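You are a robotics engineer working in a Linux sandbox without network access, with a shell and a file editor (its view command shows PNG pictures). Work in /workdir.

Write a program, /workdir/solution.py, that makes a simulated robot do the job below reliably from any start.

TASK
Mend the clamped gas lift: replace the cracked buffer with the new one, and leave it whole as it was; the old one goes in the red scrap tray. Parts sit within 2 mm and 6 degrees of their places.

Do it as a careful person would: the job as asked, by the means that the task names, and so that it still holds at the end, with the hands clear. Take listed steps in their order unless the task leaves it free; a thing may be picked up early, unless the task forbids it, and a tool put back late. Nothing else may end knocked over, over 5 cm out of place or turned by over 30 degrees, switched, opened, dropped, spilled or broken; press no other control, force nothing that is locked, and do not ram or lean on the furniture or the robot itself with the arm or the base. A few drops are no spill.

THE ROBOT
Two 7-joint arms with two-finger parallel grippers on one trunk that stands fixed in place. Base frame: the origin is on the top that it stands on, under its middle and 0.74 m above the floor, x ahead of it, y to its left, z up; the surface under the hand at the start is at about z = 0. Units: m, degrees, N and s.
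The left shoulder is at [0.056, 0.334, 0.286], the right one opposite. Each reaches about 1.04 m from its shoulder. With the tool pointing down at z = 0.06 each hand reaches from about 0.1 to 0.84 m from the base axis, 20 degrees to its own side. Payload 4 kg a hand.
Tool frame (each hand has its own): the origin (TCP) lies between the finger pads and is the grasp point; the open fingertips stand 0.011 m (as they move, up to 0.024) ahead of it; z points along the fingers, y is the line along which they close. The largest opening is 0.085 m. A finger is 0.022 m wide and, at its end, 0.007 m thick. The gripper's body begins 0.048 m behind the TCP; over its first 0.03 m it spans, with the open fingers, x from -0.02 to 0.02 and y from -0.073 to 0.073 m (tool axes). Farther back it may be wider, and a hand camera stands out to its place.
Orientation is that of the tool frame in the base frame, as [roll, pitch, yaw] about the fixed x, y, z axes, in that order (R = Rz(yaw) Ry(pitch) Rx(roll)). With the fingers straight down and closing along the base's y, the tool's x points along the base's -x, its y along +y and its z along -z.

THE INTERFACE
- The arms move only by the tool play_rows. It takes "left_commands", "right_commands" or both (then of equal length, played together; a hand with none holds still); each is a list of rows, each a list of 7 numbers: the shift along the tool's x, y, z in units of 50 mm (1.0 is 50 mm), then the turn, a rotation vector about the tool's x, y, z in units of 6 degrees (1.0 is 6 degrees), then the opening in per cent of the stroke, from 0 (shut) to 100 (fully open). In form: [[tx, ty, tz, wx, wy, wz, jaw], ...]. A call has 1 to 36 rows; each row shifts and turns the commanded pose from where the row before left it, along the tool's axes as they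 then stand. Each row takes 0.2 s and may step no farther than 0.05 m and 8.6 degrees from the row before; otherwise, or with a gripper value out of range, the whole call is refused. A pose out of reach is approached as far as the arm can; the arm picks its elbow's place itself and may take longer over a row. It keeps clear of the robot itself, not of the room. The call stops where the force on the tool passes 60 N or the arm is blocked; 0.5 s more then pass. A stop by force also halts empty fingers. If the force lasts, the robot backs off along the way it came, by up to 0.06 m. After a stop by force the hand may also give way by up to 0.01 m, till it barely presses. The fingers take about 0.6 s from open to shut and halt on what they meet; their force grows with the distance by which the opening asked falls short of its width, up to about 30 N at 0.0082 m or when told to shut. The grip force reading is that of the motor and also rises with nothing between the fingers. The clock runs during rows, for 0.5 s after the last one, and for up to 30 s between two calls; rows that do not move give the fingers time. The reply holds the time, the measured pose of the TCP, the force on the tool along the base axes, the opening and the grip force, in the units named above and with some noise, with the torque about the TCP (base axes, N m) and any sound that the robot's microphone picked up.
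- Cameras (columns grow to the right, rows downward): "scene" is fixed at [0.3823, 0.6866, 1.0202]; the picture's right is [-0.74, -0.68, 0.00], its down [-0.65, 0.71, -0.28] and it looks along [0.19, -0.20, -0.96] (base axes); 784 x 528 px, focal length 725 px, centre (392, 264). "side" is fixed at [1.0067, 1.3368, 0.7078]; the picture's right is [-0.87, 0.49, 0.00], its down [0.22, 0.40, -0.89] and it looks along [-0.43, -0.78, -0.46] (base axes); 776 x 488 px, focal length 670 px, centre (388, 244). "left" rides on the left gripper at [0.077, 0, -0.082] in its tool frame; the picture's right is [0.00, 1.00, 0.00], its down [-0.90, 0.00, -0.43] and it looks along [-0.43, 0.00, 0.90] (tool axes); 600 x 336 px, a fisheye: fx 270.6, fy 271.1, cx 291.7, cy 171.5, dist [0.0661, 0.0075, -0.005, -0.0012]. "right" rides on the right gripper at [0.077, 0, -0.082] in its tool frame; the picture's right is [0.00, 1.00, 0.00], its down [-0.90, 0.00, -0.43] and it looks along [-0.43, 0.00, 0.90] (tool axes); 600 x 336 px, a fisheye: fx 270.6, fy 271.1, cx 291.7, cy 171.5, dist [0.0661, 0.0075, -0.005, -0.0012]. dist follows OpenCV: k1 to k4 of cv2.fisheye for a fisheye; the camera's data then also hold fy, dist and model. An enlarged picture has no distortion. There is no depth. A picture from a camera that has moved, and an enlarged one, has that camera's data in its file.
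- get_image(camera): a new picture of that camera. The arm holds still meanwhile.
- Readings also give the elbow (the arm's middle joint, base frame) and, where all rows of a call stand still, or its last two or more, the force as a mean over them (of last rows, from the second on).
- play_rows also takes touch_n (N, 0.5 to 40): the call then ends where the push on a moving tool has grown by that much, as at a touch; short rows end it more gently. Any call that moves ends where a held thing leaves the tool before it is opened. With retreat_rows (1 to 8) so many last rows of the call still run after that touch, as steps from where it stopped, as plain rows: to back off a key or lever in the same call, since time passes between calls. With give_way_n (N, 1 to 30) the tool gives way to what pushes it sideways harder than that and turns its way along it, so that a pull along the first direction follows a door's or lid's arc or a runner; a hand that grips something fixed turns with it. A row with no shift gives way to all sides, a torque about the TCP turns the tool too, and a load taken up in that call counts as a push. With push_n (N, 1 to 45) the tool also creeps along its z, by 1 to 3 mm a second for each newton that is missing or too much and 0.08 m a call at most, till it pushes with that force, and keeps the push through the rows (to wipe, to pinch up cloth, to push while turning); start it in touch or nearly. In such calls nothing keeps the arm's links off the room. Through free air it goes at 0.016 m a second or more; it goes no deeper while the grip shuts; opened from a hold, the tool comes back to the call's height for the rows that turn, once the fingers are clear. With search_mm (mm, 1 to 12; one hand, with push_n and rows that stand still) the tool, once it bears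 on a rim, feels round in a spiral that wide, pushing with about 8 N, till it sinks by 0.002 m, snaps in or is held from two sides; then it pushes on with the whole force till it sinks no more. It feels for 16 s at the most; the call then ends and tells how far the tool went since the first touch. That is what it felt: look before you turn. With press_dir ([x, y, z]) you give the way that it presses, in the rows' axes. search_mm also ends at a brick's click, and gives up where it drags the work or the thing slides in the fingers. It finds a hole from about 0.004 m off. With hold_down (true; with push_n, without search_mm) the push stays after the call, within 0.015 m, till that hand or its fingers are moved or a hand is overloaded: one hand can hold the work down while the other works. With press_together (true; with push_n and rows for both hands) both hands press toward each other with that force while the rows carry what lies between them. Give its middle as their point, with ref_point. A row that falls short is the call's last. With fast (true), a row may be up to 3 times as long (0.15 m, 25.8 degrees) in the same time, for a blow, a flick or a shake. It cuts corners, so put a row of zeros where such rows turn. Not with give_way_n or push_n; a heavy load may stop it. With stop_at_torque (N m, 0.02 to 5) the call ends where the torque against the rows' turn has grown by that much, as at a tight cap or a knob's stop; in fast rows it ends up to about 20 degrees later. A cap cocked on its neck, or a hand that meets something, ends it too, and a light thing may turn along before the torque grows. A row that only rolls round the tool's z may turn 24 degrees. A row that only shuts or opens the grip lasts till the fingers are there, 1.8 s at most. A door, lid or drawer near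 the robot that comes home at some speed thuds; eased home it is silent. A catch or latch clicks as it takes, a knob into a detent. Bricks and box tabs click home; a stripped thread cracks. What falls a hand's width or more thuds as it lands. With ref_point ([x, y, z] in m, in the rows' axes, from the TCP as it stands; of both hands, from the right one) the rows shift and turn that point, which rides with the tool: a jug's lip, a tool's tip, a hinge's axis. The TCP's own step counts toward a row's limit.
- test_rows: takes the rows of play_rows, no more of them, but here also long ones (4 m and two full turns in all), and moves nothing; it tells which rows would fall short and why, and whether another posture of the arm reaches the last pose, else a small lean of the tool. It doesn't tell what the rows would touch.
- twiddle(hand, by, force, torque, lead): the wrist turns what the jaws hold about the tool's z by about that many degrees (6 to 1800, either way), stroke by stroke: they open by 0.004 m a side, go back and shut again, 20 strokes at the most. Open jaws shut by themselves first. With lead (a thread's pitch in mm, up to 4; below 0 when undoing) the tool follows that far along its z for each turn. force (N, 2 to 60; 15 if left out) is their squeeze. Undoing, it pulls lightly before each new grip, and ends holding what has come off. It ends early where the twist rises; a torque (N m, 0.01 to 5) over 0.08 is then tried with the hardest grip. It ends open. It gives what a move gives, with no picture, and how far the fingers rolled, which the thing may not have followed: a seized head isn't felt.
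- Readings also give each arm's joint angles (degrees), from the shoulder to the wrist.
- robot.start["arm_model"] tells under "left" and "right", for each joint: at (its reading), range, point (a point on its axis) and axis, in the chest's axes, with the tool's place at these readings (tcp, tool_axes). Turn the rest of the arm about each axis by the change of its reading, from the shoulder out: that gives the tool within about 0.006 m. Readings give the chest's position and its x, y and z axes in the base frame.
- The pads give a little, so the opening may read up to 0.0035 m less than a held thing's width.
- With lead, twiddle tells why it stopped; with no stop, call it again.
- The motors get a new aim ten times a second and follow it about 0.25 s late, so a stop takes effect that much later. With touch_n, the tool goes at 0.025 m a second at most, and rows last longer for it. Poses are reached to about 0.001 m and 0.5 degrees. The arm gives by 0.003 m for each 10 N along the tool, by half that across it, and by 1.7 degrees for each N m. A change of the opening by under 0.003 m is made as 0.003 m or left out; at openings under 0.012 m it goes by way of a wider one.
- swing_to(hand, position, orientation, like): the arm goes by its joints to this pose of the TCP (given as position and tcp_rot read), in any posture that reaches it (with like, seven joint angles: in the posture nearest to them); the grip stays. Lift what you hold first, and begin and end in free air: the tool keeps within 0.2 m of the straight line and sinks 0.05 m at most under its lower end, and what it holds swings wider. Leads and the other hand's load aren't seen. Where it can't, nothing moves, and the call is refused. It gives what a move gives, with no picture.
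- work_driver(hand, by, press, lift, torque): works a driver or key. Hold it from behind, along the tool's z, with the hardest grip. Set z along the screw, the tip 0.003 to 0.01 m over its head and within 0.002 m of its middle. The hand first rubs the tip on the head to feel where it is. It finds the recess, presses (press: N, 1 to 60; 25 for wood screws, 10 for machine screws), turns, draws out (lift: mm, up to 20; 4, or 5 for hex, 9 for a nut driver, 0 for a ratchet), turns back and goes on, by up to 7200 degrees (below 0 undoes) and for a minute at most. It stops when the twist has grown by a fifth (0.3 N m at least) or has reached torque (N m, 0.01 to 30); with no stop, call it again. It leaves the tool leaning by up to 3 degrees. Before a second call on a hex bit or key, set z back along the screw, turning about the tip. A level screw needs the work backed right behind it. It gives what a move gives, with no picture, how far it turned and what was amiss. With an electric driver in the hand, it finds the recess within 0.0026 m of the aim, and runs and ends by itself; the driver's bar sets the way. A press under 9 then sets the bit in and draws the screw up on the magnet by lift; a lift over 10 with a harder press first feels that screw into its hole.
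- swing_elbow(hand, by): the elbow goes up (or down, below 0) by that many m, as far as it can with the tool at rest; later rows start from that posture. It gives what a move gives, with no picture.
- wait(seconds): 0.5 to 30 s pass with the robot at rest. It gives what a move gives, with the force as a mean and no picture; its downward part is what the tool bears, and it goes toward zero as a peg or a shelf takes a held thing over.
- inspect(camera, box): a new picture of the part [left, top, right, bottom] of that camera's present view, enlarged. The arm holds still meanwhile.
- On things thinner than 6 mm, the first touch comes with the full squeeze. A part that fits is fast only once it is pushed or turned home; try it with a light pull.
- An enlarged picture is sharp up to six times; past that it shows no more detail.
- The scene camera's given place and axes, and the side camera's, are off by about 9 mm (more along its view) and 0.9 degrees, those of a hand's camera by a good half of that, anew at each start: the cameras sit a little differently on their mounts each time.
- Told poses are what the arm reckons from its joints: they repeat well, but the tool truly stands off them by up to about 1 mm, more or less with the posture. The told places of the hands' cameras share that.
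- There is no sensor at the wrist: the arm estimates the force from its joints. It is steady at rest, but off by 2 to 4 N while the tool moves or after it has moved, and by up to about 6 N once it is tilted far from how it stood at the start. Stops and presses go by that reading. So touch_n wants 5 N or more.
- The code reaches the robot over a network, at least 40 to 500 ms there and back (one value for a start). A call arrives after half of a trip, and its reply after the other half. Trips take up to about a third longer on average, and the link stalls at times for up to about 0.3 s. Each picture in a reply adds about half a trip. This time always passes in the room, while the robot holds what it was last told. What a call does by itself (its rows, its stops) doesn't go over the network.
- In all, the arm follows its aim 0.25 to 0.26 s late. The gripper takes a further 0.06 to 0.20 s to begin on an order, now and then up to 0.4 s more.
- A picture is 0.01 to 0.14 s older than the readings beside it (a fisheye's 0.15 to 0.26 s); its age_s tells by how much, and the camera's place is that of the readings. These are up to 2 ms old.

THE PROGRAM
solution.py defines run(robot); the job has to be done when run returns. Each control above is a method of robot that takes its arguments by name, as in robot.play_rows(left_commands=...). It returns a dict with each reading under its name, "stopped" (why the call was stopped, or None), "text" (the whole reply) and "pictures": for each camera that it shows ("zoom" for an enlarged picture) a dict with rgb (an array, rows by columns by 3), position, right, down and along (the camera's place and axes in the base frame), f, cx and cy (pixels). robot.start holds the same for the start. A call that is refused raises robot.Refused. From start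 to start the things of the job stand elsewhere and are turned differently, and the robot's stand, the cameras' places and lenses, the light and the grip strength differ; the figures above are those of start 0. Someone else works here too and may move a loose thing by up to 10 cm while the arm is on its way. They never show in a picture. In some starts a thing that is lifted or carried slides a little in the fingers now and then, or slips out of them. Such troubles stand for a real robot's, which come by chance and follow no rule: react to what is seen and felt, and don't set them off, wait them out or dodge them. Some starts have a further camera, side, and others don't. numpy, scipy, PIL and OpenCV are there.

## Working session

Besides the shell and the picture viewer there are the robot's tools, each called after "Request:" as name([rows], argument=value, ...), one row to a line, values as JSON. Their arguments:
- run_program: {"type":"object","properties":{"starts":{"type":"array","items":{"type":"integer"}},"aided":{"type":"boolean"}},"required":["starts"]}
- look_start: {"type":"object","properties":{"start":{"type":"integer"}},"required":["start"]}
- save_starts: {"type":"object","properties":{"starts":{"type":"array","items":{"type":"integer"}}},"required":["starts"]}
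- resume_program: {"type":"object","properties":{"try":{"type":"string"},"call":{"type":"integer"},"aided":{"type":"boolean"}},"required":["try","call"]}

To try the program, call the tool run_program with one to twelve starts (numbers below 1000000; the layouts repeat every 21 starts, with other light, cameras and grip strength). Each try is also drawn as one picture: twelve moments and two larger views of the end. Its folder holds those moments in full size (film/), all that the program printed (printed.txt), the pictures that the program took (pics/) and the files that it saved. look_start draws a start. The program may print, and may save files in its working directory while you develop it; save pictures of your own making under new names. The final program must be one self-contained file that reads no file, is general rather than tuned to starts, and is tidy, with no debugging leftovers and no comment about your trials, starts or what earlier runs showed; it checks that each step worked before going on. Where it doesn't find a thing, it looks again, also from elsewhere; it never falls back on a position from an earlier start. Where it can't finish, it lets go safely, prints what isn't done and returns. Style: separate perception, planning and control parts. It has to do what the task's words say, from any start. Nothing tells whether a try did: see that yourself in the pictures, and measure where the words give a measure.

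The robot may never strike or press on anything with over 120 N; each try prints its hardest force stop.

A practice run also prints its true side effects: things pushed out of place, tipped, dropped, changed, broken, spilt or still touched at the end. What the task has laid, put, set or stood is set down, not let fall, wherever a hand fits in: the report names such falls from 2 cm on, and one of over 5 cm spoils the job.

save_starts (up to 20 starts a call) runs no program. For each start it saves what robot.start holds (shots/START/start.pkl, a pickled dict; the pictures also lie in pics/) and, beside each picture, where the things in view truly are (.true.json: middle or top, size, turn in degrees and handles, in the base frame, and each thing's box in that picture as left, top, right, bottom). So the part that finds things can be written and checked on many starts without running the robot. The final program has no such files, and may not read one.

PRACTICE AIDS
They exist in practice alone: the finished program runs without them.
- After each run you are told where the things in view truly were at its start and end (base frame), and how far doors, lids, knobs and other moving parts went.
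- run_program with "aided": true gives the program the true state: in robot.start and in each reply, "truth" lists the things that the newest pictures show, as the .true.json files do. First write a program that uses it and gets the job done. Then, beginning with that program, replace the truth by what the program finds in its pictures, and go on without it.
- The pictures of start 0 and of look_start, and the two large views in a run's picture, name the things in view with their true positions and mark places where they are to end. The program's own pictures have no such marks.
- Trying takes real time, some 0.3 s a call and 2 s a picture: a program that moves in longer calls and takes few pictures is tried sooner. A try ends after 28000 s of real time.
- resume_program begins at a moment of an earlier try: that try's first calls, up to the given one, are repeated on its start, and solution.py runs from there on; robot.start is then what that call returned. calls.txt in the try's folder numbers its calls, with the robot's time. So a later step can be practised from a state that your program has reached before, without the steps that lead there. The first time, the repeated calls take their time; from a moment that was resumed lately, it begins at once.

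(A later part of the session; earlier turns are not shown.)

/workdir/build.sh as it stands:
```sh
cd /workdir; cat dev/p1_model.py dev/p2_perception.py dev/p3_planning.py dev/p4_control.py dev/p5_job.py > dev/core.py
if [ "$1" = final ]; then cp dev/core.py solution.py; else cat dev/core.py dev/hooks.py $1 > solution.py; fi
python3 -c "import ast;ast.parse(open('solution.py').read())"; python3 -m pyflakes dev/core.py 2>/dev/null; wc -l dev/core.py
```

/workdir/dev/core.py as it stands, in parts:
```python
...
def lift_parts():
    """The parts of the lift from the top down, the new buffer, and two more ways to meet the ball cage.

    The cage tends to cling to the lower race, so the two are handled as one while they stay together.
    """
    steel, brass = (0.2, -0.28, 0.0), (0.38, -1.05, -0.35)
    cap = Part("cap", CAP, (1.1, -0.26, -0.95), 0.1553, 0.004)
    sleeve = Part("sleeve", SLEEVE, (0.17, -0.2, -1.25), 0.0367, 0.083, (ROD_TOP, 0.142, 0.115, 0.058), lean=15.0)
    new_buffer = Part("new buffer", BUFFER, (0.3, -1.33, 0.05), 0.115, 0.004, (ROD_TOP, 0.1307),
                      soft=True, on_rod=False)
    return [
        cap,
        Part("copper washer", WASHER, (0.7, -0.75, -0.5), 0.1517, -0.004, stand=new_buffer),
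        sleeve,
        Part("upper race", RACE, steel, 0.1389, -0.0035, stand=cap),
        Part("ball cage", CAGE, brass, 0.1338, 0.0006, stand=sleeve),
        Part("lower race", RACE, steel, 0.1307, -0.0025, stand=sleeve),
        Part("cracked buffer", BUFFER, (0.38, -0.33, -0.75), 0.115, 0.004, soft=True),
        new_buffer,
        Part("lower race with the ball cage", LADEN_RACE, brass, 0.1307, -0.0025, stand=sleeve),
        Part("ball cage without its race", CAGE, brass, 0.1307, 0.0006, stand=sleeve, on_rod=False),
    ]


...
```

```bash
cd /workdir; sh build.sh
```

```text
1729 dev/core.py
```

Request:
run_program(starts=[172,173,174,175,176,177,178,179,180,181,182,183], aided=true)

```text
start 172: the program ran to its end; ended at 525 s after 325 calls; force stops 0; side effects: none; picture: runs/088_start172/film.png
truly, at the start (base frame, m): new buffer middle [0.596, 0.522, 0.008], turned 144.0 degrees; outer sleeve middle [0.673, 0.473, 0.094], turned -135.0 degrees; copper washer middle [0.673, 0.473, 0.153], turned -135.0 degrees; retaining cap middle [0.673, 0.473, 0.163], turned -135.0 degrees; scrap tray top [0.438, 0.391, 0.004], turned -153.0 degrees; leaflet middle [0.641, 0.214, 0.133], turned -139.0 degrees; red scrap tray middle [0.438, 0.391, 0.013], turned -153.0 degrees
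truly, at the end (base frame, m): new buffer middle [0.672, 0.473, 0.123], turned -140.0 degrees; outer sleeve middle [0.672, 0.473, 0.094], turned -136.0 degrees; copper washer middle [0.673, 0.473, 0.153], turned 58.0 degrees; retaining cap middle [0.673, 0.473, 0.163], turned -122.0 degrees; cracked buffer middle [0.439, 0.391, 0.012], turned 20.0 degrees; scrap tray top [0.438, 0.391, 0.004], turned -153.0 degrees; red scrap tray middle [0.438, 0.391, 0.013], turned -153.0 degrees; leaflet middle [0.641, 0.214, 0.133], turned -139.0 degrees

start 173: the program ran to its end; ended at 538 s after 324 calls; force stops 0; side effects: none; picture: runs/088_start173/film.png
truly, at the start (base frame, m): new buffer middle [0.48, 0.482, 0.008], turned 168.0 degrees; outer sleeve middle [0.708, 0.508, 0.094], turned -135.0 degrees; copper washer middle [0.708, 0.508, 0.153], turned -135.0 degrees; retaining cap middle [0.708, 0.508, 0.163], turned -135.0 degrees; scrap tray top [0.582, 0.401, 0.004], turned -130.0 degrees; red scrap tray middle [0.582, 0.401, 0.013], turned -130.0 degrees
truly, at the end (base frame, m): new buffer middle [0.708, 0.508, 0.123], turned 36.0 degrees; outer sleeve middle [0.708, 0.508, 0.094], turned -136.0 degrees; copper washer middle [0.708, 0.508, 0.153], turned 83.0 degrees; retaining cap middle [0.708, 0.508, 0.163], turned 142.0 degrees; cracked buffer middle [0.583, 0.397, 0.012], turned -151.0 degrees; scrap tray top [0.582, 0.401, 0.004], turned -130.0 degrees; red scrap tray middle [0.582, 0.401, 0.013], turned -130.0 degrees; leaflet middle [0.686, 0.275, 0.133], turned -135.0 degrees

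start 174: the program ran to its end; ended at 514 s after 339 calls; force stops 0; side effects: none; picture: runs/088_start174/film.png
truly, at the start (base frame, m): new buffer middle [0.645, 0.654, 0.008], turned 101.0 degrees; outer sleeve middle [0.708, 0.508, 0.094], turned -135.0 degrees; copper washer middle [0.708, 0.508, 0.153], turned -135.0 degrees; retaining cap middle [0.708, 0.508, 0.163], turned -135.0 degrees; scrap tray top [0.475, 0.346, 0.004], turned -135.0 degrees; red scrap tray middle [0.475, 0.346, 0.013], turned -135.0 degrees
truly, at the end (base frame, m): new buffer middle [0.708, 0.508, 0.123], turned -37.0 degrees; outer sleeve middle [0.708, 0.509, 0.094], turned -142.0 degrees; copper washer middle [0.708, 0.509, 0.153], turned -141.0 degrees; retaining cap middle [0.708, 0.508, 0.163], turned -121.0 degrees; cracked buffer middle [0.475, 0.346, 0.012], turned -159.0 degrees; scrap tray top [0.475, 0.346, 0.004], turned -135.0 degrees; red scrap tray middle [0.475, 0.346, 0.013], turned -135.0 degrees; leaflet middle [0.727, 0.285, 0.133], turned -132.0 degrees

start 175: the program ran to its end; ended at 458 s after 314 calls; force stops 0; side effects: none; picture: runs/088_start175/film.png
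truly, at the start (base frame, m): new buffer middle [0.55, 0.52, 0.008], turned -170.0 degrees; outer sleeve middle [0.708, 0.508, 0.094], turned -135.0 degrees; copper washer middle [0.708, 0.508, 0.153], turned -135.0 degrees; retaining cap middle [0.708, 0.508, 0.163], turned -135.0 degrees; scrap tray top [0.475, 0.346, 0.004], turned -135.0 degrees; red scrap tray middle [0.475, 0.346, 0.013], turned -135.0 degrees
truly, at the end (base frame, m): new buffer middle [0.708, 0.508, 0.123], turned -175.0 degrees; outer sleeve middle [0.708, 0.508, 0.094], turned -136.0 degrees; copper washer middle [0.708, 0.509, 0.153], turned -136.0 degrees; retaining cap middle [0.708, 0.508, 0.163], turned -121.0 degrees; cracked buffer middle [0.476, 0.344, 0.012], turned -163.0 degrees; scrap tray top [0.474, 0.346, 0.004], turned -135.0 degrees; red scrap tray middle [0.474, 0.346, 0.013], turned -135.0 degrees; leaflet middle [0.701, 0.256, 0.133], turned -135.0 degrees

start 176: the program ran to its end; ended at 473 s after 309 calls; force stops 0; side effects: gl tube on the floor; gl scrap tray was pushed out of place; picture: runs/088_start176/film.png
truly, at the start (base frame, m): new buffer middle [0.604, 0.38, 0.008], turned 131.0 degrees; outer sleeve middle [0.708, 0.508, 0.094], turned -135.0 degrees; copper washer middle [0.708, 0.508, 0.153], turned -135.0 degrees; retaining cap middle [0.708, 0.508, 0.163], turned -135.0 degrees; scrap tray top [0.513, 0.479, 0.004], turned 55.0 degrees; red scrap tray middle [0.513, 0.479, 0.013], turned 55.0 degrees
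truly, at the end (base frame, m): new buffer middle [0.708, 0.509, 0.123], turned 143.0 degrees; bearing race middle [0.708, 0.508, 0.133], turned -134.0 degrees; ball cage middle [0.708, 0.508, 0.137], turned -133.0 degrees; bearing race middle [0.708, 0.509, 0.141], turned -132.0 degrees; outer sleeve middle [0.142, 0.767, -0.715], turned -102.0 degrees; copper washer middle [0.544, 0.503, 0.02], turned -154.0 degrees; retaining cap middle [0.559, 0.322, 0.007], turned -136.0 degrees; cracked buffer middle [0.544, 0.503, 0.012], turned -148.0 degrees; scrap tray top [0.553, 0.515, 0.004], turned 46.0 degrees; red scrap tray middle [0.553, 0.515, 0.013], turned 46.0 degrees; leaflet middle [0.744, 0.269, 0.133], turned -134.0 degrees

start 177: the program ran to its end; ended at 454 s after 316 calls; force stops 0; side effects: none; picture: runs/088_start177/film.png
truly, at the start (base frame, m): new buffer middle [0.656, 0.594, 0.008], turned 96.0 degrees; outer sleeve middle [0.708, 0.508, 0.094], turned -135.0 degrees; copper washer middle [0.708, 0.508, 0.153], turned -135.0 degrees; retaining cap middle [0.708, 0.508, 0.163], turned -135.0 degrees; scrap tray top [0.475, 0.346, 0.004], turned -135.0 degrees; red scrap tray middle [0.475, 0.346, 0.013], turned -135.0 degrees
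truly, at the end (base frame, m): new buffer middle [0.708, 0.509, 0.123], turned 153.0 degrees; outer sleeve middle [0.709, 0.508, 0.094], turned -139.0 degrees; copper washer middle [0.708, 0.509, 0.153], turned 46.0 degrees; retaining cap middle [0.708, 0.508, 0.163], turned -121.0 degrees; cracked buffer middle [0.476, 0.345, 0.012], turned -162.0 degrees; scrap tray top [0.475, 0.346, 0.004], turned -135.0 degrees; red scrap tray middle [0.475, 0.346, 0.013], turned -135.0 degrees; leaflet middle [0.741, 0.304, 0.133], turned -138.0 degrees

start 178: the program ran to its end; ended at 512 s after 315 calls; force stops 0; side effects: none; picture: runs/088_start178/film.png
truly, at the start (base frame, m): new buffer middle [0.497, 0.318, 0.008], turned -171.0 degrees; outer sleeve middle [0.708, 0.508, 0.094], turned -135.0 degrees; copper washer middle [0.708, 0.508, 0.153], turned -135.0 degrees; retaining cap middle [0.708, 0.508, 0.163], turned -135.0 degrees; scrap tray top [0.599, 0.531, 0.004], turned 158.0 degrees; red scrap tray middle [0.599, 0.531, 0.013], turned 158.0 degrees
truly, at the end (base frame, m): new buffer middle [0.708, 0.509, 0.123], turned -154.0 degrees; outer sleeve middle [0.708, 0.508, 0.094], turned -140.0 degrees; copper washer middle [0.708, 0.508, 0.153], turned -120.0 degrees; retaining cap middle [0.708, 0.508, 0.163], turned -121.0 degrees; cracked buffer middle [0.6, 0.532, 0.012], turned 152.0 degrees; scrap tray top [0.6, 0.532, 0.004], turned 158.0 degrees; red scrap tray middle [0.6, 0.532, 0.013], turned 158.0 degrees; leaflet middle [0.677, 0.219, 0.133], turned -131.0 degrees

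start 179: the program ran to its end; ended at 484 s after 336 calls; force stops 0; side effects: none; picture: runs/088_start179/film.png
truly, at the start (base frame, m): new buffer middle [0.564, 0.376, 0.008], turned -147.0 degrees; outer sleeve middle [0.708, 0.508, 0.094], turned -135.0 degrees; copper washer middle [0.708, 0.508, 0.153], turned -135.0 degrees; retaining cap middle [0.708, 0.508, 0.163], turned -135.0 degrees; scrap tray top [0.61, 0.57, 0.004], turned -170.0 degrees
truly, at the end (base frame, m): new buffer middle [0.708, 0.509, 0.123], turned -82.0 degrees; outer sleeve middle [0.708, 0.509, 0.094], turned -136.0 degrees; copper washer middle [0.708, 0.508, 0.153], turned -119.0 degrees; retaining cap middle [0.708, 0.508, 0.163], turned -175.0 degrees; cracked buffer middle [0.612, 0.569, 0.012], turned 159.0 degrees; scrap tray top [0.61, 0.57, 0.004], turned -170.0 degrees; red scrap tray middle [0.61, 0.57, 0.013], turned -170.0 degrees; leaflet middle [0.725, 0.28, 0.133], turned -131.0 degrees

start 180: the program ran to its end; ended at 580 s after 319 calls; force stops 0; side effects: none; picture: runs/088_start180/film.png
truly, at the start (base frame, m): new buffer middle [0.583, 0.404, 0.008], turned 111.0 degrees; outer sleeve middle [0.708, 0.508, 0.094], turned -135.0 degrees; copper washer middle [0.708, 0.508, 0.153], turned -135.0 degrees; retaining cap middle [0.708, 0.508, 0.163], turned -135.0 degrees; scrap tray top [0.475, 0.346, 0.004], turned -135.0 degrees; red scrap tray middle [0.475, 0.346, 0.013], turned -135.0 degrees
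truly, at the end (base frame, m): new buffer middle [0.708, 0.509, 0.123], turned -162.0 degrees; outer sleeve middle [0.708, 0.509, 0.094], turned -135.0 degrees; copper washer middle [0.708, 0.508, 0.153], turned -60.0 degrees; retaining cap middle [0.708, 0.508, 0.163], turned 143.0 degrees; cracked buffer middle [0.476, 0.344, 0.012], turned -163.0 degrees; scrap tray top [0.475, 0.346, 0.004], turned -135.0 degrees; red scrap tray middle [0.475, 0.346, 0.013], turned -135.0 degrees; leaflet middle [0.724, 0.295, 0.133], turned -137.0 degrees

start 181: the program ran to its end; ended at 484 s after 316 calls; force stops 0; side effects: none; picture: runs/088_start181/film.png
truly, at the start (base frame, m): new buffer middle [0.544, 0.426, 0.008], turned -91.0 degrees; outer sleeve middle [0.708, 0.508, 0.094], turned -135.0 degrees; copper washer middle [0.708, 0.508, 0.153], turned -135.0 degrees; retaining cap middle [0.708, 0.508, 0.163], turned -135.0 degrees; scrap tray top [0.475, 0.346, 0.004], turned -135.0 degrees; red scrap tray middle [0.475, 0.346, 0.013], turned -135.0 degrees
truly, at the end (base frame, m): new buffer middle [0.708, 0.509, 0.123], turned 49.0 degrees; outer sleeve middle [0.708, 0.509, 0.094], turned -136.0 degrees; copper washer middle [0.708, 0.508, 0.153], turned -74.0 degrees; retaining cap middle [0.708, 0.508, 0.163], turned -120.0 degrees; cracked buffer middle [0.476, 0.344, 0.012], turned -149.0 degrees; scrap tray top [0.474, 0.346, 0.004], turned -135.0 degrees; red scrap tray middle [0.474, 0.346, 0.013], turned -135.0 degrees; leaflet middle [0.71, 0.249, 0.133], turned -131.0 degrees

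start 182: the program ran to its end; ended at 427 s after 316 calls; force stops 0; side effects: none; picture: runs/088_start182/film.png
truly, at the start (base frame, m): new buffer middle [0.59, 0.47, 0.008], turned -155.0 degrees; outer sleeve middle [0.708, 0.508, 0.094], turned -135.0 degrees; copper washer middle [0.708, 0.508, 0.153], turned -135.0 degrees; retaining cap middle [0.708, 0.508, 0.163], turned -135.0 degrees; scrap tray top [0.475, 0.346, 0.004], turned -135.0 degrees
truly, at the end (base frame, m): new buffer middle [0.708, 0.509, 0.123], turned -155.0 degrees; outer sleeve middle [0.709, 0.508, 0.094], turned -136.0 degrees; copper washer middle [0.708, 0.508, 0.153], turned -164.0 degrees; retaining cap middle [0.708, 0.508, 0.163], turned -120.0 degrees; cracked buffer middle [0.476, 0.344, 0.012], turned -148.0 degrees; scrap tray top [0.475, 0.346, 0.004], turned -135.0 degrees; red scrap tray middle [0.475, 0.346, 0.013], turned -135.0 degrees; leaflet middle [0.746, 0.279, 0.133], turned -135.0 degrees

start 183: the program ran to its end; ended at 569 s after 319 calls; force stops 0; side effects: none; picture: runs/088_start183/film.png
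truly, at the start (base frame, m): new buffer middle [0.494, 0.481, 0.008], turned -172.0 degrees; outer sleeve middle [0.708, 0.508, 0.094], turned -135.0 degrees; copper washer middle [0.708, 0.508, 0.153], turned -135.0 degrees; retaining cap middle [0.708, 0.508, 0.163], turned -135.0 degrees; scrap tray top [0.581, 0.409, 0.004], turned -68.0 degrees
truly, at the end (base frame, m): new buffer middle [0.708, 0.509, 0.123], turned -174.0 degrees; outer sleeve middle [0.708, 0.509, 0.094], turned -136.0 degrees; copper washer middle [0.708, 0.509, 0.153], turned -134.0 degrees; retaining cap middle [0.708, 0.508, 0.163], turned 142.0 degrees; cracked buffer middle [0.582, 0.408, 0.012], turned 92.0 degrees; scrap tray top [0.582, 0.408, 0.004], turned -68.0 degrees; red scrap tray middle [0.582, 0.408, 0.013], turned -68.0 degrees; leaflet middle [0.73, 0.265, 0.133], turned -137.0 degrees
```

```bash
cd /workdir; sed -n '/^\[2[2-9][0-9]\]/p;/^\[3/p;/Stop/p' runs/088_start176/printed.txt | cut -c1-250 | head -40; grep -E 'sleeve' runs/088_start176/printed.txt | head -8 | cut -c1-200
```

```text
[30]    ! swing_to p [702.  511.8 264.2] F [0.5, -1.6, -4.1] w 0.028 q [ -55   54  -72   69   42   60 -164]
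[33] grip cap w 17.6 ask 0.0 g 21.8 z 181.7 settle [ 0.2 -0.3  0. ]/2
[34]    ! play_rows heard: pop p [702.8 511.8 227.4] F [-0.8, 0.9, -1.7] w 0.0176 q [ -53   51  -59   73   32   50 -159]
[37]    ! swing_to p [701.8 511.3 285.2] F [-1.7, -0.3, -1.6] w 0.0176 q [ -16   44    7   46  -10   80 -152]
[222] grip upper race w 24.4 ask 20.8 g 20.2 z 33.2 settle 
[226]   grasp [ 0.3 -0.  19.1] -> [ 0.  -0.  19.6] lean 0.0->0.0 score 0.62 w 24.4
[230]   ledge True -3.2 F [1.9, 0.8, 2.5] settle [-0.3  0.2 -0.6]/2
[231]   seated dz [-0.2 -0.  -0.1] F [-0.9, 0.8, 1.9]
[235]   seat upper race ok [0.  0.3] 0.52;
[238]   seen sleeve [430.2 369.6  -0.7] -> [430.3 369.6  -0.7] [0.49] [0.15, -0.2, -1.31] | yaw -53 lean 0 room 12
[241]   seen sleeve [430.3 369.6  -0.7] -> [430.3 369.3  -0.7] [0.53] [0.16, -0.22, -1.13] | yaw -17 lean 15 room 12
[244] grip sleeve w 49.2 ask 0.0 g 22.2 z 105.5 settle 
[246]    ! play_rows stopped in row 4 (left hand): the held thing left the tool; the commanded pose is now the measured one p [429.5 370.4 247.3] F [1.2, -0.9, -2.2] w 0.0056 q [  -2    4   11  117  -11   47 -144]
[246] SETBACK in move : it left the fingers p [429.5 370.4 247.3] aim [429.5 370.4 247.3] w 0.0056 q [  -2    4   11  117  -11   47 -144]
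[246] RECOVER sleeve
[247]    ! play_rows heard: thud p [429.6 370.5 247.7] F [-0.6, 0.2, -2.4] w 0.0704 q [  -3    4   11  117  -11   47 -144]
[250]   seen sleeve [429.5 370.4  -0.7] -> None [0.01, 0.01] [-0.0, 0.0, -0.01] | yaw -17 lean 15 room 12
[251]   seen sleeve [503.4 259.1  -0.7] -> None [0.09, 0.15] [0.12, -0.1, -0.34] | 503,259:0.50 555,427:0.49 543,409:0.27
[252]   seen sleeve [555.4 427.1  -0.7] -> None [0.12, 0.12] [0.11, -0.1, -0.29] | yaw -17 lean 15 room 12
[253]   seen sleeve [543.4 409.1  -0.7] -> None [0.1, 0.1] [0.11, -0.1, -0.26] | yaw -17 lean 15 room 12
[256]   seen sleeve [429.5 370.4  -0.7] -> None [0.01, 0.01] [-0.0, 0.0, 0.01] | yaw -17 lean 15 room 12
[257]   seen sleeve [549.4 211.1  -0.7] -> None [0.19, 0.28] [0.12, -0.13, -0.31] | 549,211:0.47 615,451:0.41 611,481:0.39 557,271:0.29
[258]   seen sleeve [615.4 451.1  -0.7] -> None [0.07, 0.08] [0.12, -0.15, -1.01] | yaw -17 lean 15 room 12
[259]   seen sleeve [611.4 481.1  -0.7] -> None [0.17, 0.18] [0.04, -0.25, -0.65] | yaw -17 lean 15 room 12
[262]   seen sleeve [453.4 211.1  -0.7] -> None [0.09, 0.1] [0.11, -0.1, -1.07] | 453,211:0.41 523,411:0.34
[263]   seen sleeve [523.4 411.1  -0.7] -> None [0.09, 0.07] [0.12, -0.1, -0.49] | yaw -17 lean 15 room 12
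[266]   seen sleeve [589.4 243.1  -0.7] -> None [0.19, 0.2] [0.07, -0.22, -0.87] | 747,803:0.39 673,499:0.37 589,243:0.34 691,525:0.30
[267]   seen sleeve [673.4 499.1  -0.7] -> None [0.2, 0.21] [0.03, -0.24, -0.48] | yaw -17 lean 15 room 12
[268]   seen sleeve [629.4 313.1  -0.7] -> None [0.14, 0.14] [0.13, -0.14, -0.63] | yaw -17 lean 15 room 12
[271]   seen sleeve [573.4 223.1  -0.7] -> None [0.13, 0.15] [0.13, -0.17, -0.77] | 721,807:0.39 649,491:0.32 573,223:0.31 743,579:0.30
[272]   seen sleeve [611.4 295.1  -0.7] -> None [0.14, 0.16] [0.12, -0.14, -0.56] | yaw -17 lean 15 room 12
[273]   seen sleeve [649.4 491.1  -0.7] -> None [0.1, 0.11] [0.03, -0.25, -0.56] | yaw -17 lean 15 room 12
[276]   seen sleeve [613.4 489.1  -0.7] -> None [0.1, 0.11] [0.02, -0.2, -0.55] | 613,489:0.41 557,219:0.31 555,197:0.31 623,539:0.28
[277]   seen sleeve [557.4 219.1  -0.7] -> None [0.15, 0.17] [0.06, -0.21, -0.78] | yaw -17 lean 15 room 12
[278]   seen sleeve [555.4 197.1  -0.7] -> None [0.1, 0.12] [0.13, -0.15, -0.97] | yaw -17 lean 15 room 12
[281]   seen sleeve [585.4 427.1  -0.7] -> None [0.1, 0.13] [0.15, -0.12, -1.02] | 585,427:0.59 609,621:0.56 741,515:0.37 877,807:0.36
[282]   seen sleeve [609.4 621.1  -0.7] -> None [0.09, 0.12] [0.14, -0.12, -0.9] | yaw -17 lean 15 room 12
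[283]   seen sleeve [619.4 485.1  -0.7] -> None [0.12, 0.16] [0.66, -0.13, -0.74] | yaw -17 lean 15 room 12
[286]   seen sleeve [395.4 375.1  -0.7] -> None [0.12, 0.18] [0.15, -0.14, -0.99] | 395,375:0.49 685,487:0.34 635,293:0.29 511,557:0.26
[287]   seen sleeve [635.4 293.1  -0.7] -> None [0.12, 0.11] [0.13, -0.14, -0.1] | yaw -17 lean 15 room 12
[68] grip sleeve w 49.6 ask 0.0 g 22.0 z 142.1 settle [-0.  -0.7  0.2]/2
[106]   seen sleeve [429.4 369.1  -0.7] -> [430.2 369.7  -0.7] [0.5] [0.15, -0.21, -1.39] | yaw -53 lean 0 room 12
[110]   seen sleeve [430.2 369.7  -0.7] -> [430.5 369.5  -0.7] [0.47] [0.17, -0.21, -1.28] | yaw -17 lean 0 room 12
[238]   seen sleeve [430.2 369.6  -0.7] -> [430.3 369.6  -0.7] [0.49] [0.15, -0.2, -1.31] | yaw -53 lean 0 room 12
[241]   seen sleeve [430.3 369.6  -0.7] -> [430.3 369.3  -0.7] [0.53] [0.16, -0.22, -1.13] | yaw -17 lean 15 room 12
[244] grip sleeve w 49.2 ask 0.0 g 22.2 z 105.5 settle 
[246] RECOVER sleeve
[250]   seen sleeve [429.5 370.4  -0.7] -> None [0.01, 0.01] [-0.0, 0.0, -0.01] | yaw -17 lean 15 room 12
```

```bash
cd /workdir; cat tmp/slips.py | head -40; python3 tmp/slips.py 30 | grep -E 'sleeve|Counter' | cut -c1-600; for f in runs/0[678]*/printed.txt; do grep -A1 'grip sleeve' $f | grep -v '^--' | tr '\n' ' ' | grep -E 'g 2[0-4]\.' | sed -E 's/settle[^[]*\[[^]]*\]\/[0-9]+//; s/  +/ /g' | cut -c1-260; done | head -12
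```

```text
import glob,re,sys,os
import numpy as np
from collections import Counter
grips=Counter(); rows=[]
for d in sorted(glob.glob('runs/0*_start*')):
    n=int(os.path.basename(d)[:3])
    if n<int(sys.argv[1]) or not os.path.exists(d+'/printed.txt'): continue
    T=open(d+'/printed.txt').read()
    if 'PLAN' in T: continue
    calls={}
    for l in open(d+'/calls.txt'):
        w=l.split()
        try: calls[int(w[0])]=float(w[1])
        except: pass
    held=None
    for l in T.splitlines():
        m=re.match(r'\[(\d+)\] grip (.*?) w ([\d.]+) .* z ([\d.]+) settle (.*)',l)
        if m: held=m.group(2)[-12:]; g=int(m.group(1)); gz=m.group(4); ph='off' if m.group(5).strip() else 'fetch'; grips[held,ph]+=1; gw=m.group(3)
        m=re.match(r'\[(\d+)\] SETBACK in \w+ : it left the fingers p (\[.*?\])',l)
        if m and held: c=int(m.group(1)); print(d[5:],'LOST',held,ph,'gripz',gz,'w',gw,'call +%d'%(c-g),m.group(2))
        m=re.match(r'\[(\d+)\]\s+grasp \[(.*?)\] -> \[(.*?)\] lean ([-\d.]+)->([-\d.]+) score ([\d.]+) w ([\d.]+)',l)
        if m:
            a,b=[np.array(m.group(i).split(),float) for i in (2,3)]
            if np.linalg.norm(a-b)>2.5 or abs(float(m.group(4))-float(m.group(5)))>5 or float(m.group(6))<0.36: print(d[5:],'   slid',held,ph,'call +%d'%(int(m.group(1))-g),(b-a).round(1),m.group(4),m.group(5),m.group(6),m.group(7))
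print(grips)
030_start9    slid sleeve fetch call +4 [-3.5  0.   2.2] 15.0 14.3 0.49 49.7
061_start115    slid sleeve fetch call +4 [-3.   0.   1.9] 15.0 14.7 0.51 49.6
061_start116    slid sleeve off call +2 [0.8 0.  1.6] 15.0 14.6 0.25 49.1
061_start116    slid sleeve off call +3 [1.2 0.  1.7] 15.0 15.0 0.25 49.1
061_start116    slid sleeve off call +4 [-1.7  0.   0.5] 15.0 13.1 0.27 49.1
061_start116    slid sleeve off call +5 [-1.6  0.  -0.3] 15.0 13.1 0.27 49.1
061_start116    slid sleeve off call +6 [-1.9  0.   1.7] 15.0 12.7 0.27 49.1
061_start116    slid sleeve off call +7 [-20.4   0.   12. ] 15.0 0.5 0.33 49.1
061_start116    slid sleeve off call +8 [-23.2   0.   11.7] 15.0 -1.0 0.33 49.1
065_start151    slid sleeve off call +4 [ 4.5  0.  15.5] 15.0 15.6 0.55 49.7
065_start155    slid sleeve fetch call +4 [1.6 0.  3.5] 15.0 15.0 0.48 48.5
069_start5 LOST sleeve fetch gripz 106.8 w 49.6 call +2 [425.  296.  239.3]
069_start6    slid sleeve off call +4 [ 6.1 -0.  19.9] 15.0 15.5 0.61 49.0
088_start174 LOST sleeve off gripz 143.1 w 49.7 call +1 [707.3 508.2 199.9]
088_start176 LOST sleeve fetch gripz 105.5 w 49.2 call +2 [429.5 370.4 247.3]
Counter({('opper washer', 'fetch'): 217, ('new buffer', 'fetch'): 150, ('cap', 'off'): 137, ('upper race', 'off'): 126, ('sleeve', 'off'): 125, ('opper washer', 'off'): 124, ('cap', 'fetch'): 124, ('upper race', 'fetch'): 120, ('acked buffer', 'off'): 117, ('he ball cage', 'off'): 116, ('sleeve', 'fetch'): 104, ('he ball cage', 'fetch'): 98, ('ball cage', 'off'): 25, ('lower race', 'off'): 17, ('lower race', 'fetch'): 16, ('ball cage', 'fetch'): 16})
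[67] grip sleeve w 49.7 ask 0.0 g 23.0 z 143.1 [71] grasp [ 27. 0. 102.7] -> [ 26.7 0. 103. ] lean 15.0->15.0 score 0.54 w 49.2 [232] grip sleeve w 49.2 ask 0.0 g 22.7 z 106.3 settle [236] grasp [ 26.9 0. 102.6] -> [ 27.1 0. 102.5] lean 15.0->15.4 score 0.60 w
[67] grip sleeve w 49.6 ask 0.0 g 21.6 z 143.0 [71] grasp [ 27. 0. 102.7] -> [ 27.2 -0. 103. ] lean 15.0->15.4 score 0.58 w 49.6 [237] grip sleeve w 49.1 ask 0.0 g 21.9 z 106.8 settle [241] grasp [ 26.6 -0. 103.2] -> [ 26.8 -0. 103.1] lean 15.0->15.3 score 0.5
[68] grip sleeve w 49.7 ask 0.0 g 25.3 z 142.8 [72] grasp [ 27. 0. 102.7] -> [ 27.4 0. 101.8] lean 15.0->15.7 score 0.55 w 49.7 [238] grip sleeve w 49.7 ask 0.0 g 24.3 z 106.5 settle [242] grasp [ 27. 0. 102.8] -> [ 27. 0. 102.5] lean 15.0->15.7 score 0.61 w 4
[69] grip sleeve w 49.6 ask 0.0 g 22.0 z 141.5 [73] grasp [ 27. 0. 102.7] -> [ 27.5 0. 102.8] lean 15.0->15.3 score 0.62 w 49.6 [236] grip sleeve w 49.3 ask 0.0 g 21.9 z 105.6 settle [240] grasp [ 27.4 -0. 102.7] -> [ 28.2 0. 102.3] lean 15.0->15.7 score 0.60 
[70] grip sleeve w 49.6 ask 0.0 g 22.0 z 142.8 [74] grasp [ 27. 0. 102.7] -> [ 27.9 -0. 102.5] lean 15.0->15.0 score 0.60 w 49.6 
[68] grip sleeve w 49.6 ask 0.0 g 22.0 z 142.1 [72] grasp [ 27. 0. 102.7] -> [ 27.4 -0. 103. ] lean 15.0->15.3 score 0.64 w 49.6 [244] grip sleeve w 49.2 ask 0.0 g 22.2 z 105.5 settle [246] ! play_rows stopped in row 4 (left hand): the held thing left the tool
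[69] grip sleeve w 49.6 ask 0.0 g 23.8 z 143.1 [73] grasp [ 27. 0. 102.7] -> [ 27.1 -0. 102.9] lean 15.0->15.0 score 0.58 w 49.6 [236] grip sleeve w 49.6 ask 0.0 g 23.6 z 106.2 settle [240] grasp [ 27.7 -0. 102.4] -> [ 27.5 -0. 102. ] lean 15.0->15.4 score 0.5
```

View /workdir/runs/088_start176/film.png

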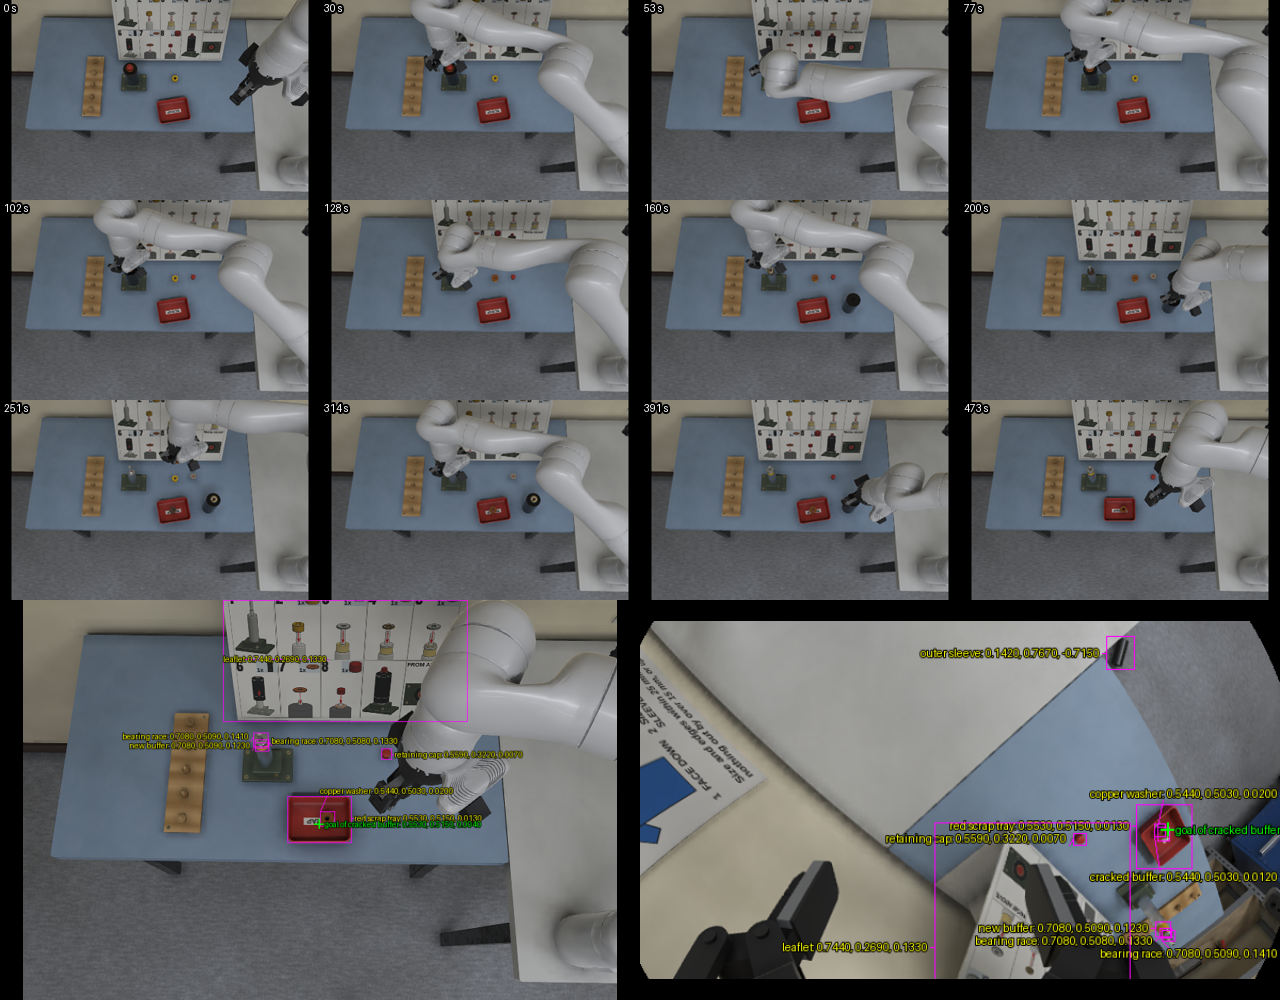

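```bash
cd /workdir; ls runs | sed 's/_start.*//' | uniq -c | awk '$1>=6{printf "%s:%s ",$2,$1}'; echo; for r in $(ls runs | sed 's/_start.*//' | uniq -c | awk '$1>=6{print $2}'); do for d in runs/${r}_start*; do grep -q -E 'PLAN|INJECT' $d/printed.txt && continue; n=$(grep -c 'it left the fingers p' $d/printed.txt); s=$(grep -o 'Stopped: [^.]*' $d/printed.txt); [ "$n" != 0 -o -n "$s" ] && echo "${d#runs/} lost=$(grep -B0 -A1 'it left the fingers p' $d/printed.txt | grep -o 'RECOVER.*' | sed 's/RECOVER //; s/lower race with the ball cage/PAIR/' | tr '\n' ',') $s"; done; done | tail -40
```

```text
006:12 025:6 030:6 031:12 048:6 049:12 055:6 059:6 060:12 061:12 062:12 063:10 064:12 065:12 069:8 071:8 073:12 077:6 081:6 083:8 087:8 088:12 
025_start1 lost= Stopped: there is no free place for the cap
025_start3 lost=upper race, 
025_start4 lost= Stopped: lower race: the arm doesn't get to where it should
025_start5 lost=copper washer,copper washer, Stopped: the copper washer wasn't found
025_start6 lost=copper washer,copper washer,copper washer, 
025_start7 lost= Stopped: copper washer: the arm was stopped on its way
030_start1 lost=lower race,ball cage, 
030_start4 lost=upper race, 
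030_start5 lost= Stopped: new buffer: the new buffer isn't where it was
030_start7 lost=ball cage, 
030_start8 lost=lower race,ball cage, 
031_start10 lost=copper washer,copper washer, 
031_start11 lost=copper washer,copper washer,copper washer, 
031_start12 lost=lower race,copper washer, 
031_start13 lost=ball cage, 
031_start15 lost= Stopped: the hand can't get at the upper race
031_start16 lost=upper race,upper race,upper race, Stopped: upper race: it left the fingers
031_start17 lost=upper race, Stopped: the upper race wasn't found
031_start18 lost=copper washer,copper washer,copper washer,copper washer,copper washer, 
031_start19 lost=copper washer,copper washer, Stopped: copper washer: it left the fingers
031_start5 lost= Stopped: ball cage: the lower race clings to the ball cage
031_start6 lost=copper washer, 
048_start15 lost=upper race, Stopped: upper race: the fingers don't get down round the upper race
049_start15 lost=PAIR, Stopped: the lower race wasn't found
049_start17 lost=PAIR, 
049_start5 lost= Stopped: upper race: the upper race has turned in the fingers
049_start6 lost= Stopped: copper washer: the copper washer isn't where it was
060_start111 lost=PAIR, 
060_start112 lost= Stopped: the hand can't get at the cap
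061_start116 lost= Stopped: sleeve: the sleeve doesn't lie as it should in the fingers
061_start118 lost=PAIR, 
061_start119 lost=PAIR, Stopped: the ball cage without its race wasn't found
061_start122 lost=new buffer, 
065_start155 lost=copper washer, 
073_start168 lost= Stopped: the ball cage wasn't found
088_start174 lost=sleeve, 
088_start176 lost=sleeve, Stopped: the sleeve wasn't found
```

```bash
cd /workdir; mkdir -p tmp/dev_bak9; cp dev/p*.py dev/hooks.py tmp/dev_bak9/; sh build.sh final; awk 'length>120' solution.py | wc -l; grep -n -i -E 'truth|open\(|pickle|debug|trial run|start [0-9]|todo|print\(' solution.py; python3 - <<'E'
import ast,re
src=open('/workdir/solution.py').read(); t=ast.parse(src)
names=[n.name for n in ast.walk(t) if isinstance(n,(ast.FunctionDef,ast.ClassDef))]+[x.id for n in t.body if isinstance(n,ast.Assign) for tt in n.targets for x in ast.walk(tt) if isinstance(x,ast.Name)]
print('unused:',[n for n in set(names) if len(re.findall(r'\b'+n+r'\b',src))<2 and not n.startswith('__')])
print([(s,s%21) for s in (209,1001,2002,3003,4005,5006,6007,7009,8010,9011,10013,11014)])
E
md5sum solution.py; cp solution.py tmp/solution_089.py
```

```text
1729 dev/core.py
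0
1723:        print("The buffer is replaced, the lift is whole and the old buffer is in the scrap tray.")
1725:        print(f"Stopped: {failure}. Not done: {'; '.join(step[0] for step in steps)}.")
1729:        print(f"The hand could not be withdrawn: {failure}.")
unused: []
[(209, 20), (1001, 14), (2002, 7), (3003, 0), (4005, 15), (5006, 8), (6007, 1), (7009, 16), (8010, 9), (9011, 2), (10013, 17), (11014, 10)]
1aebf6a3881ad61e64f48f9c5aeb34d3  solution.py
```

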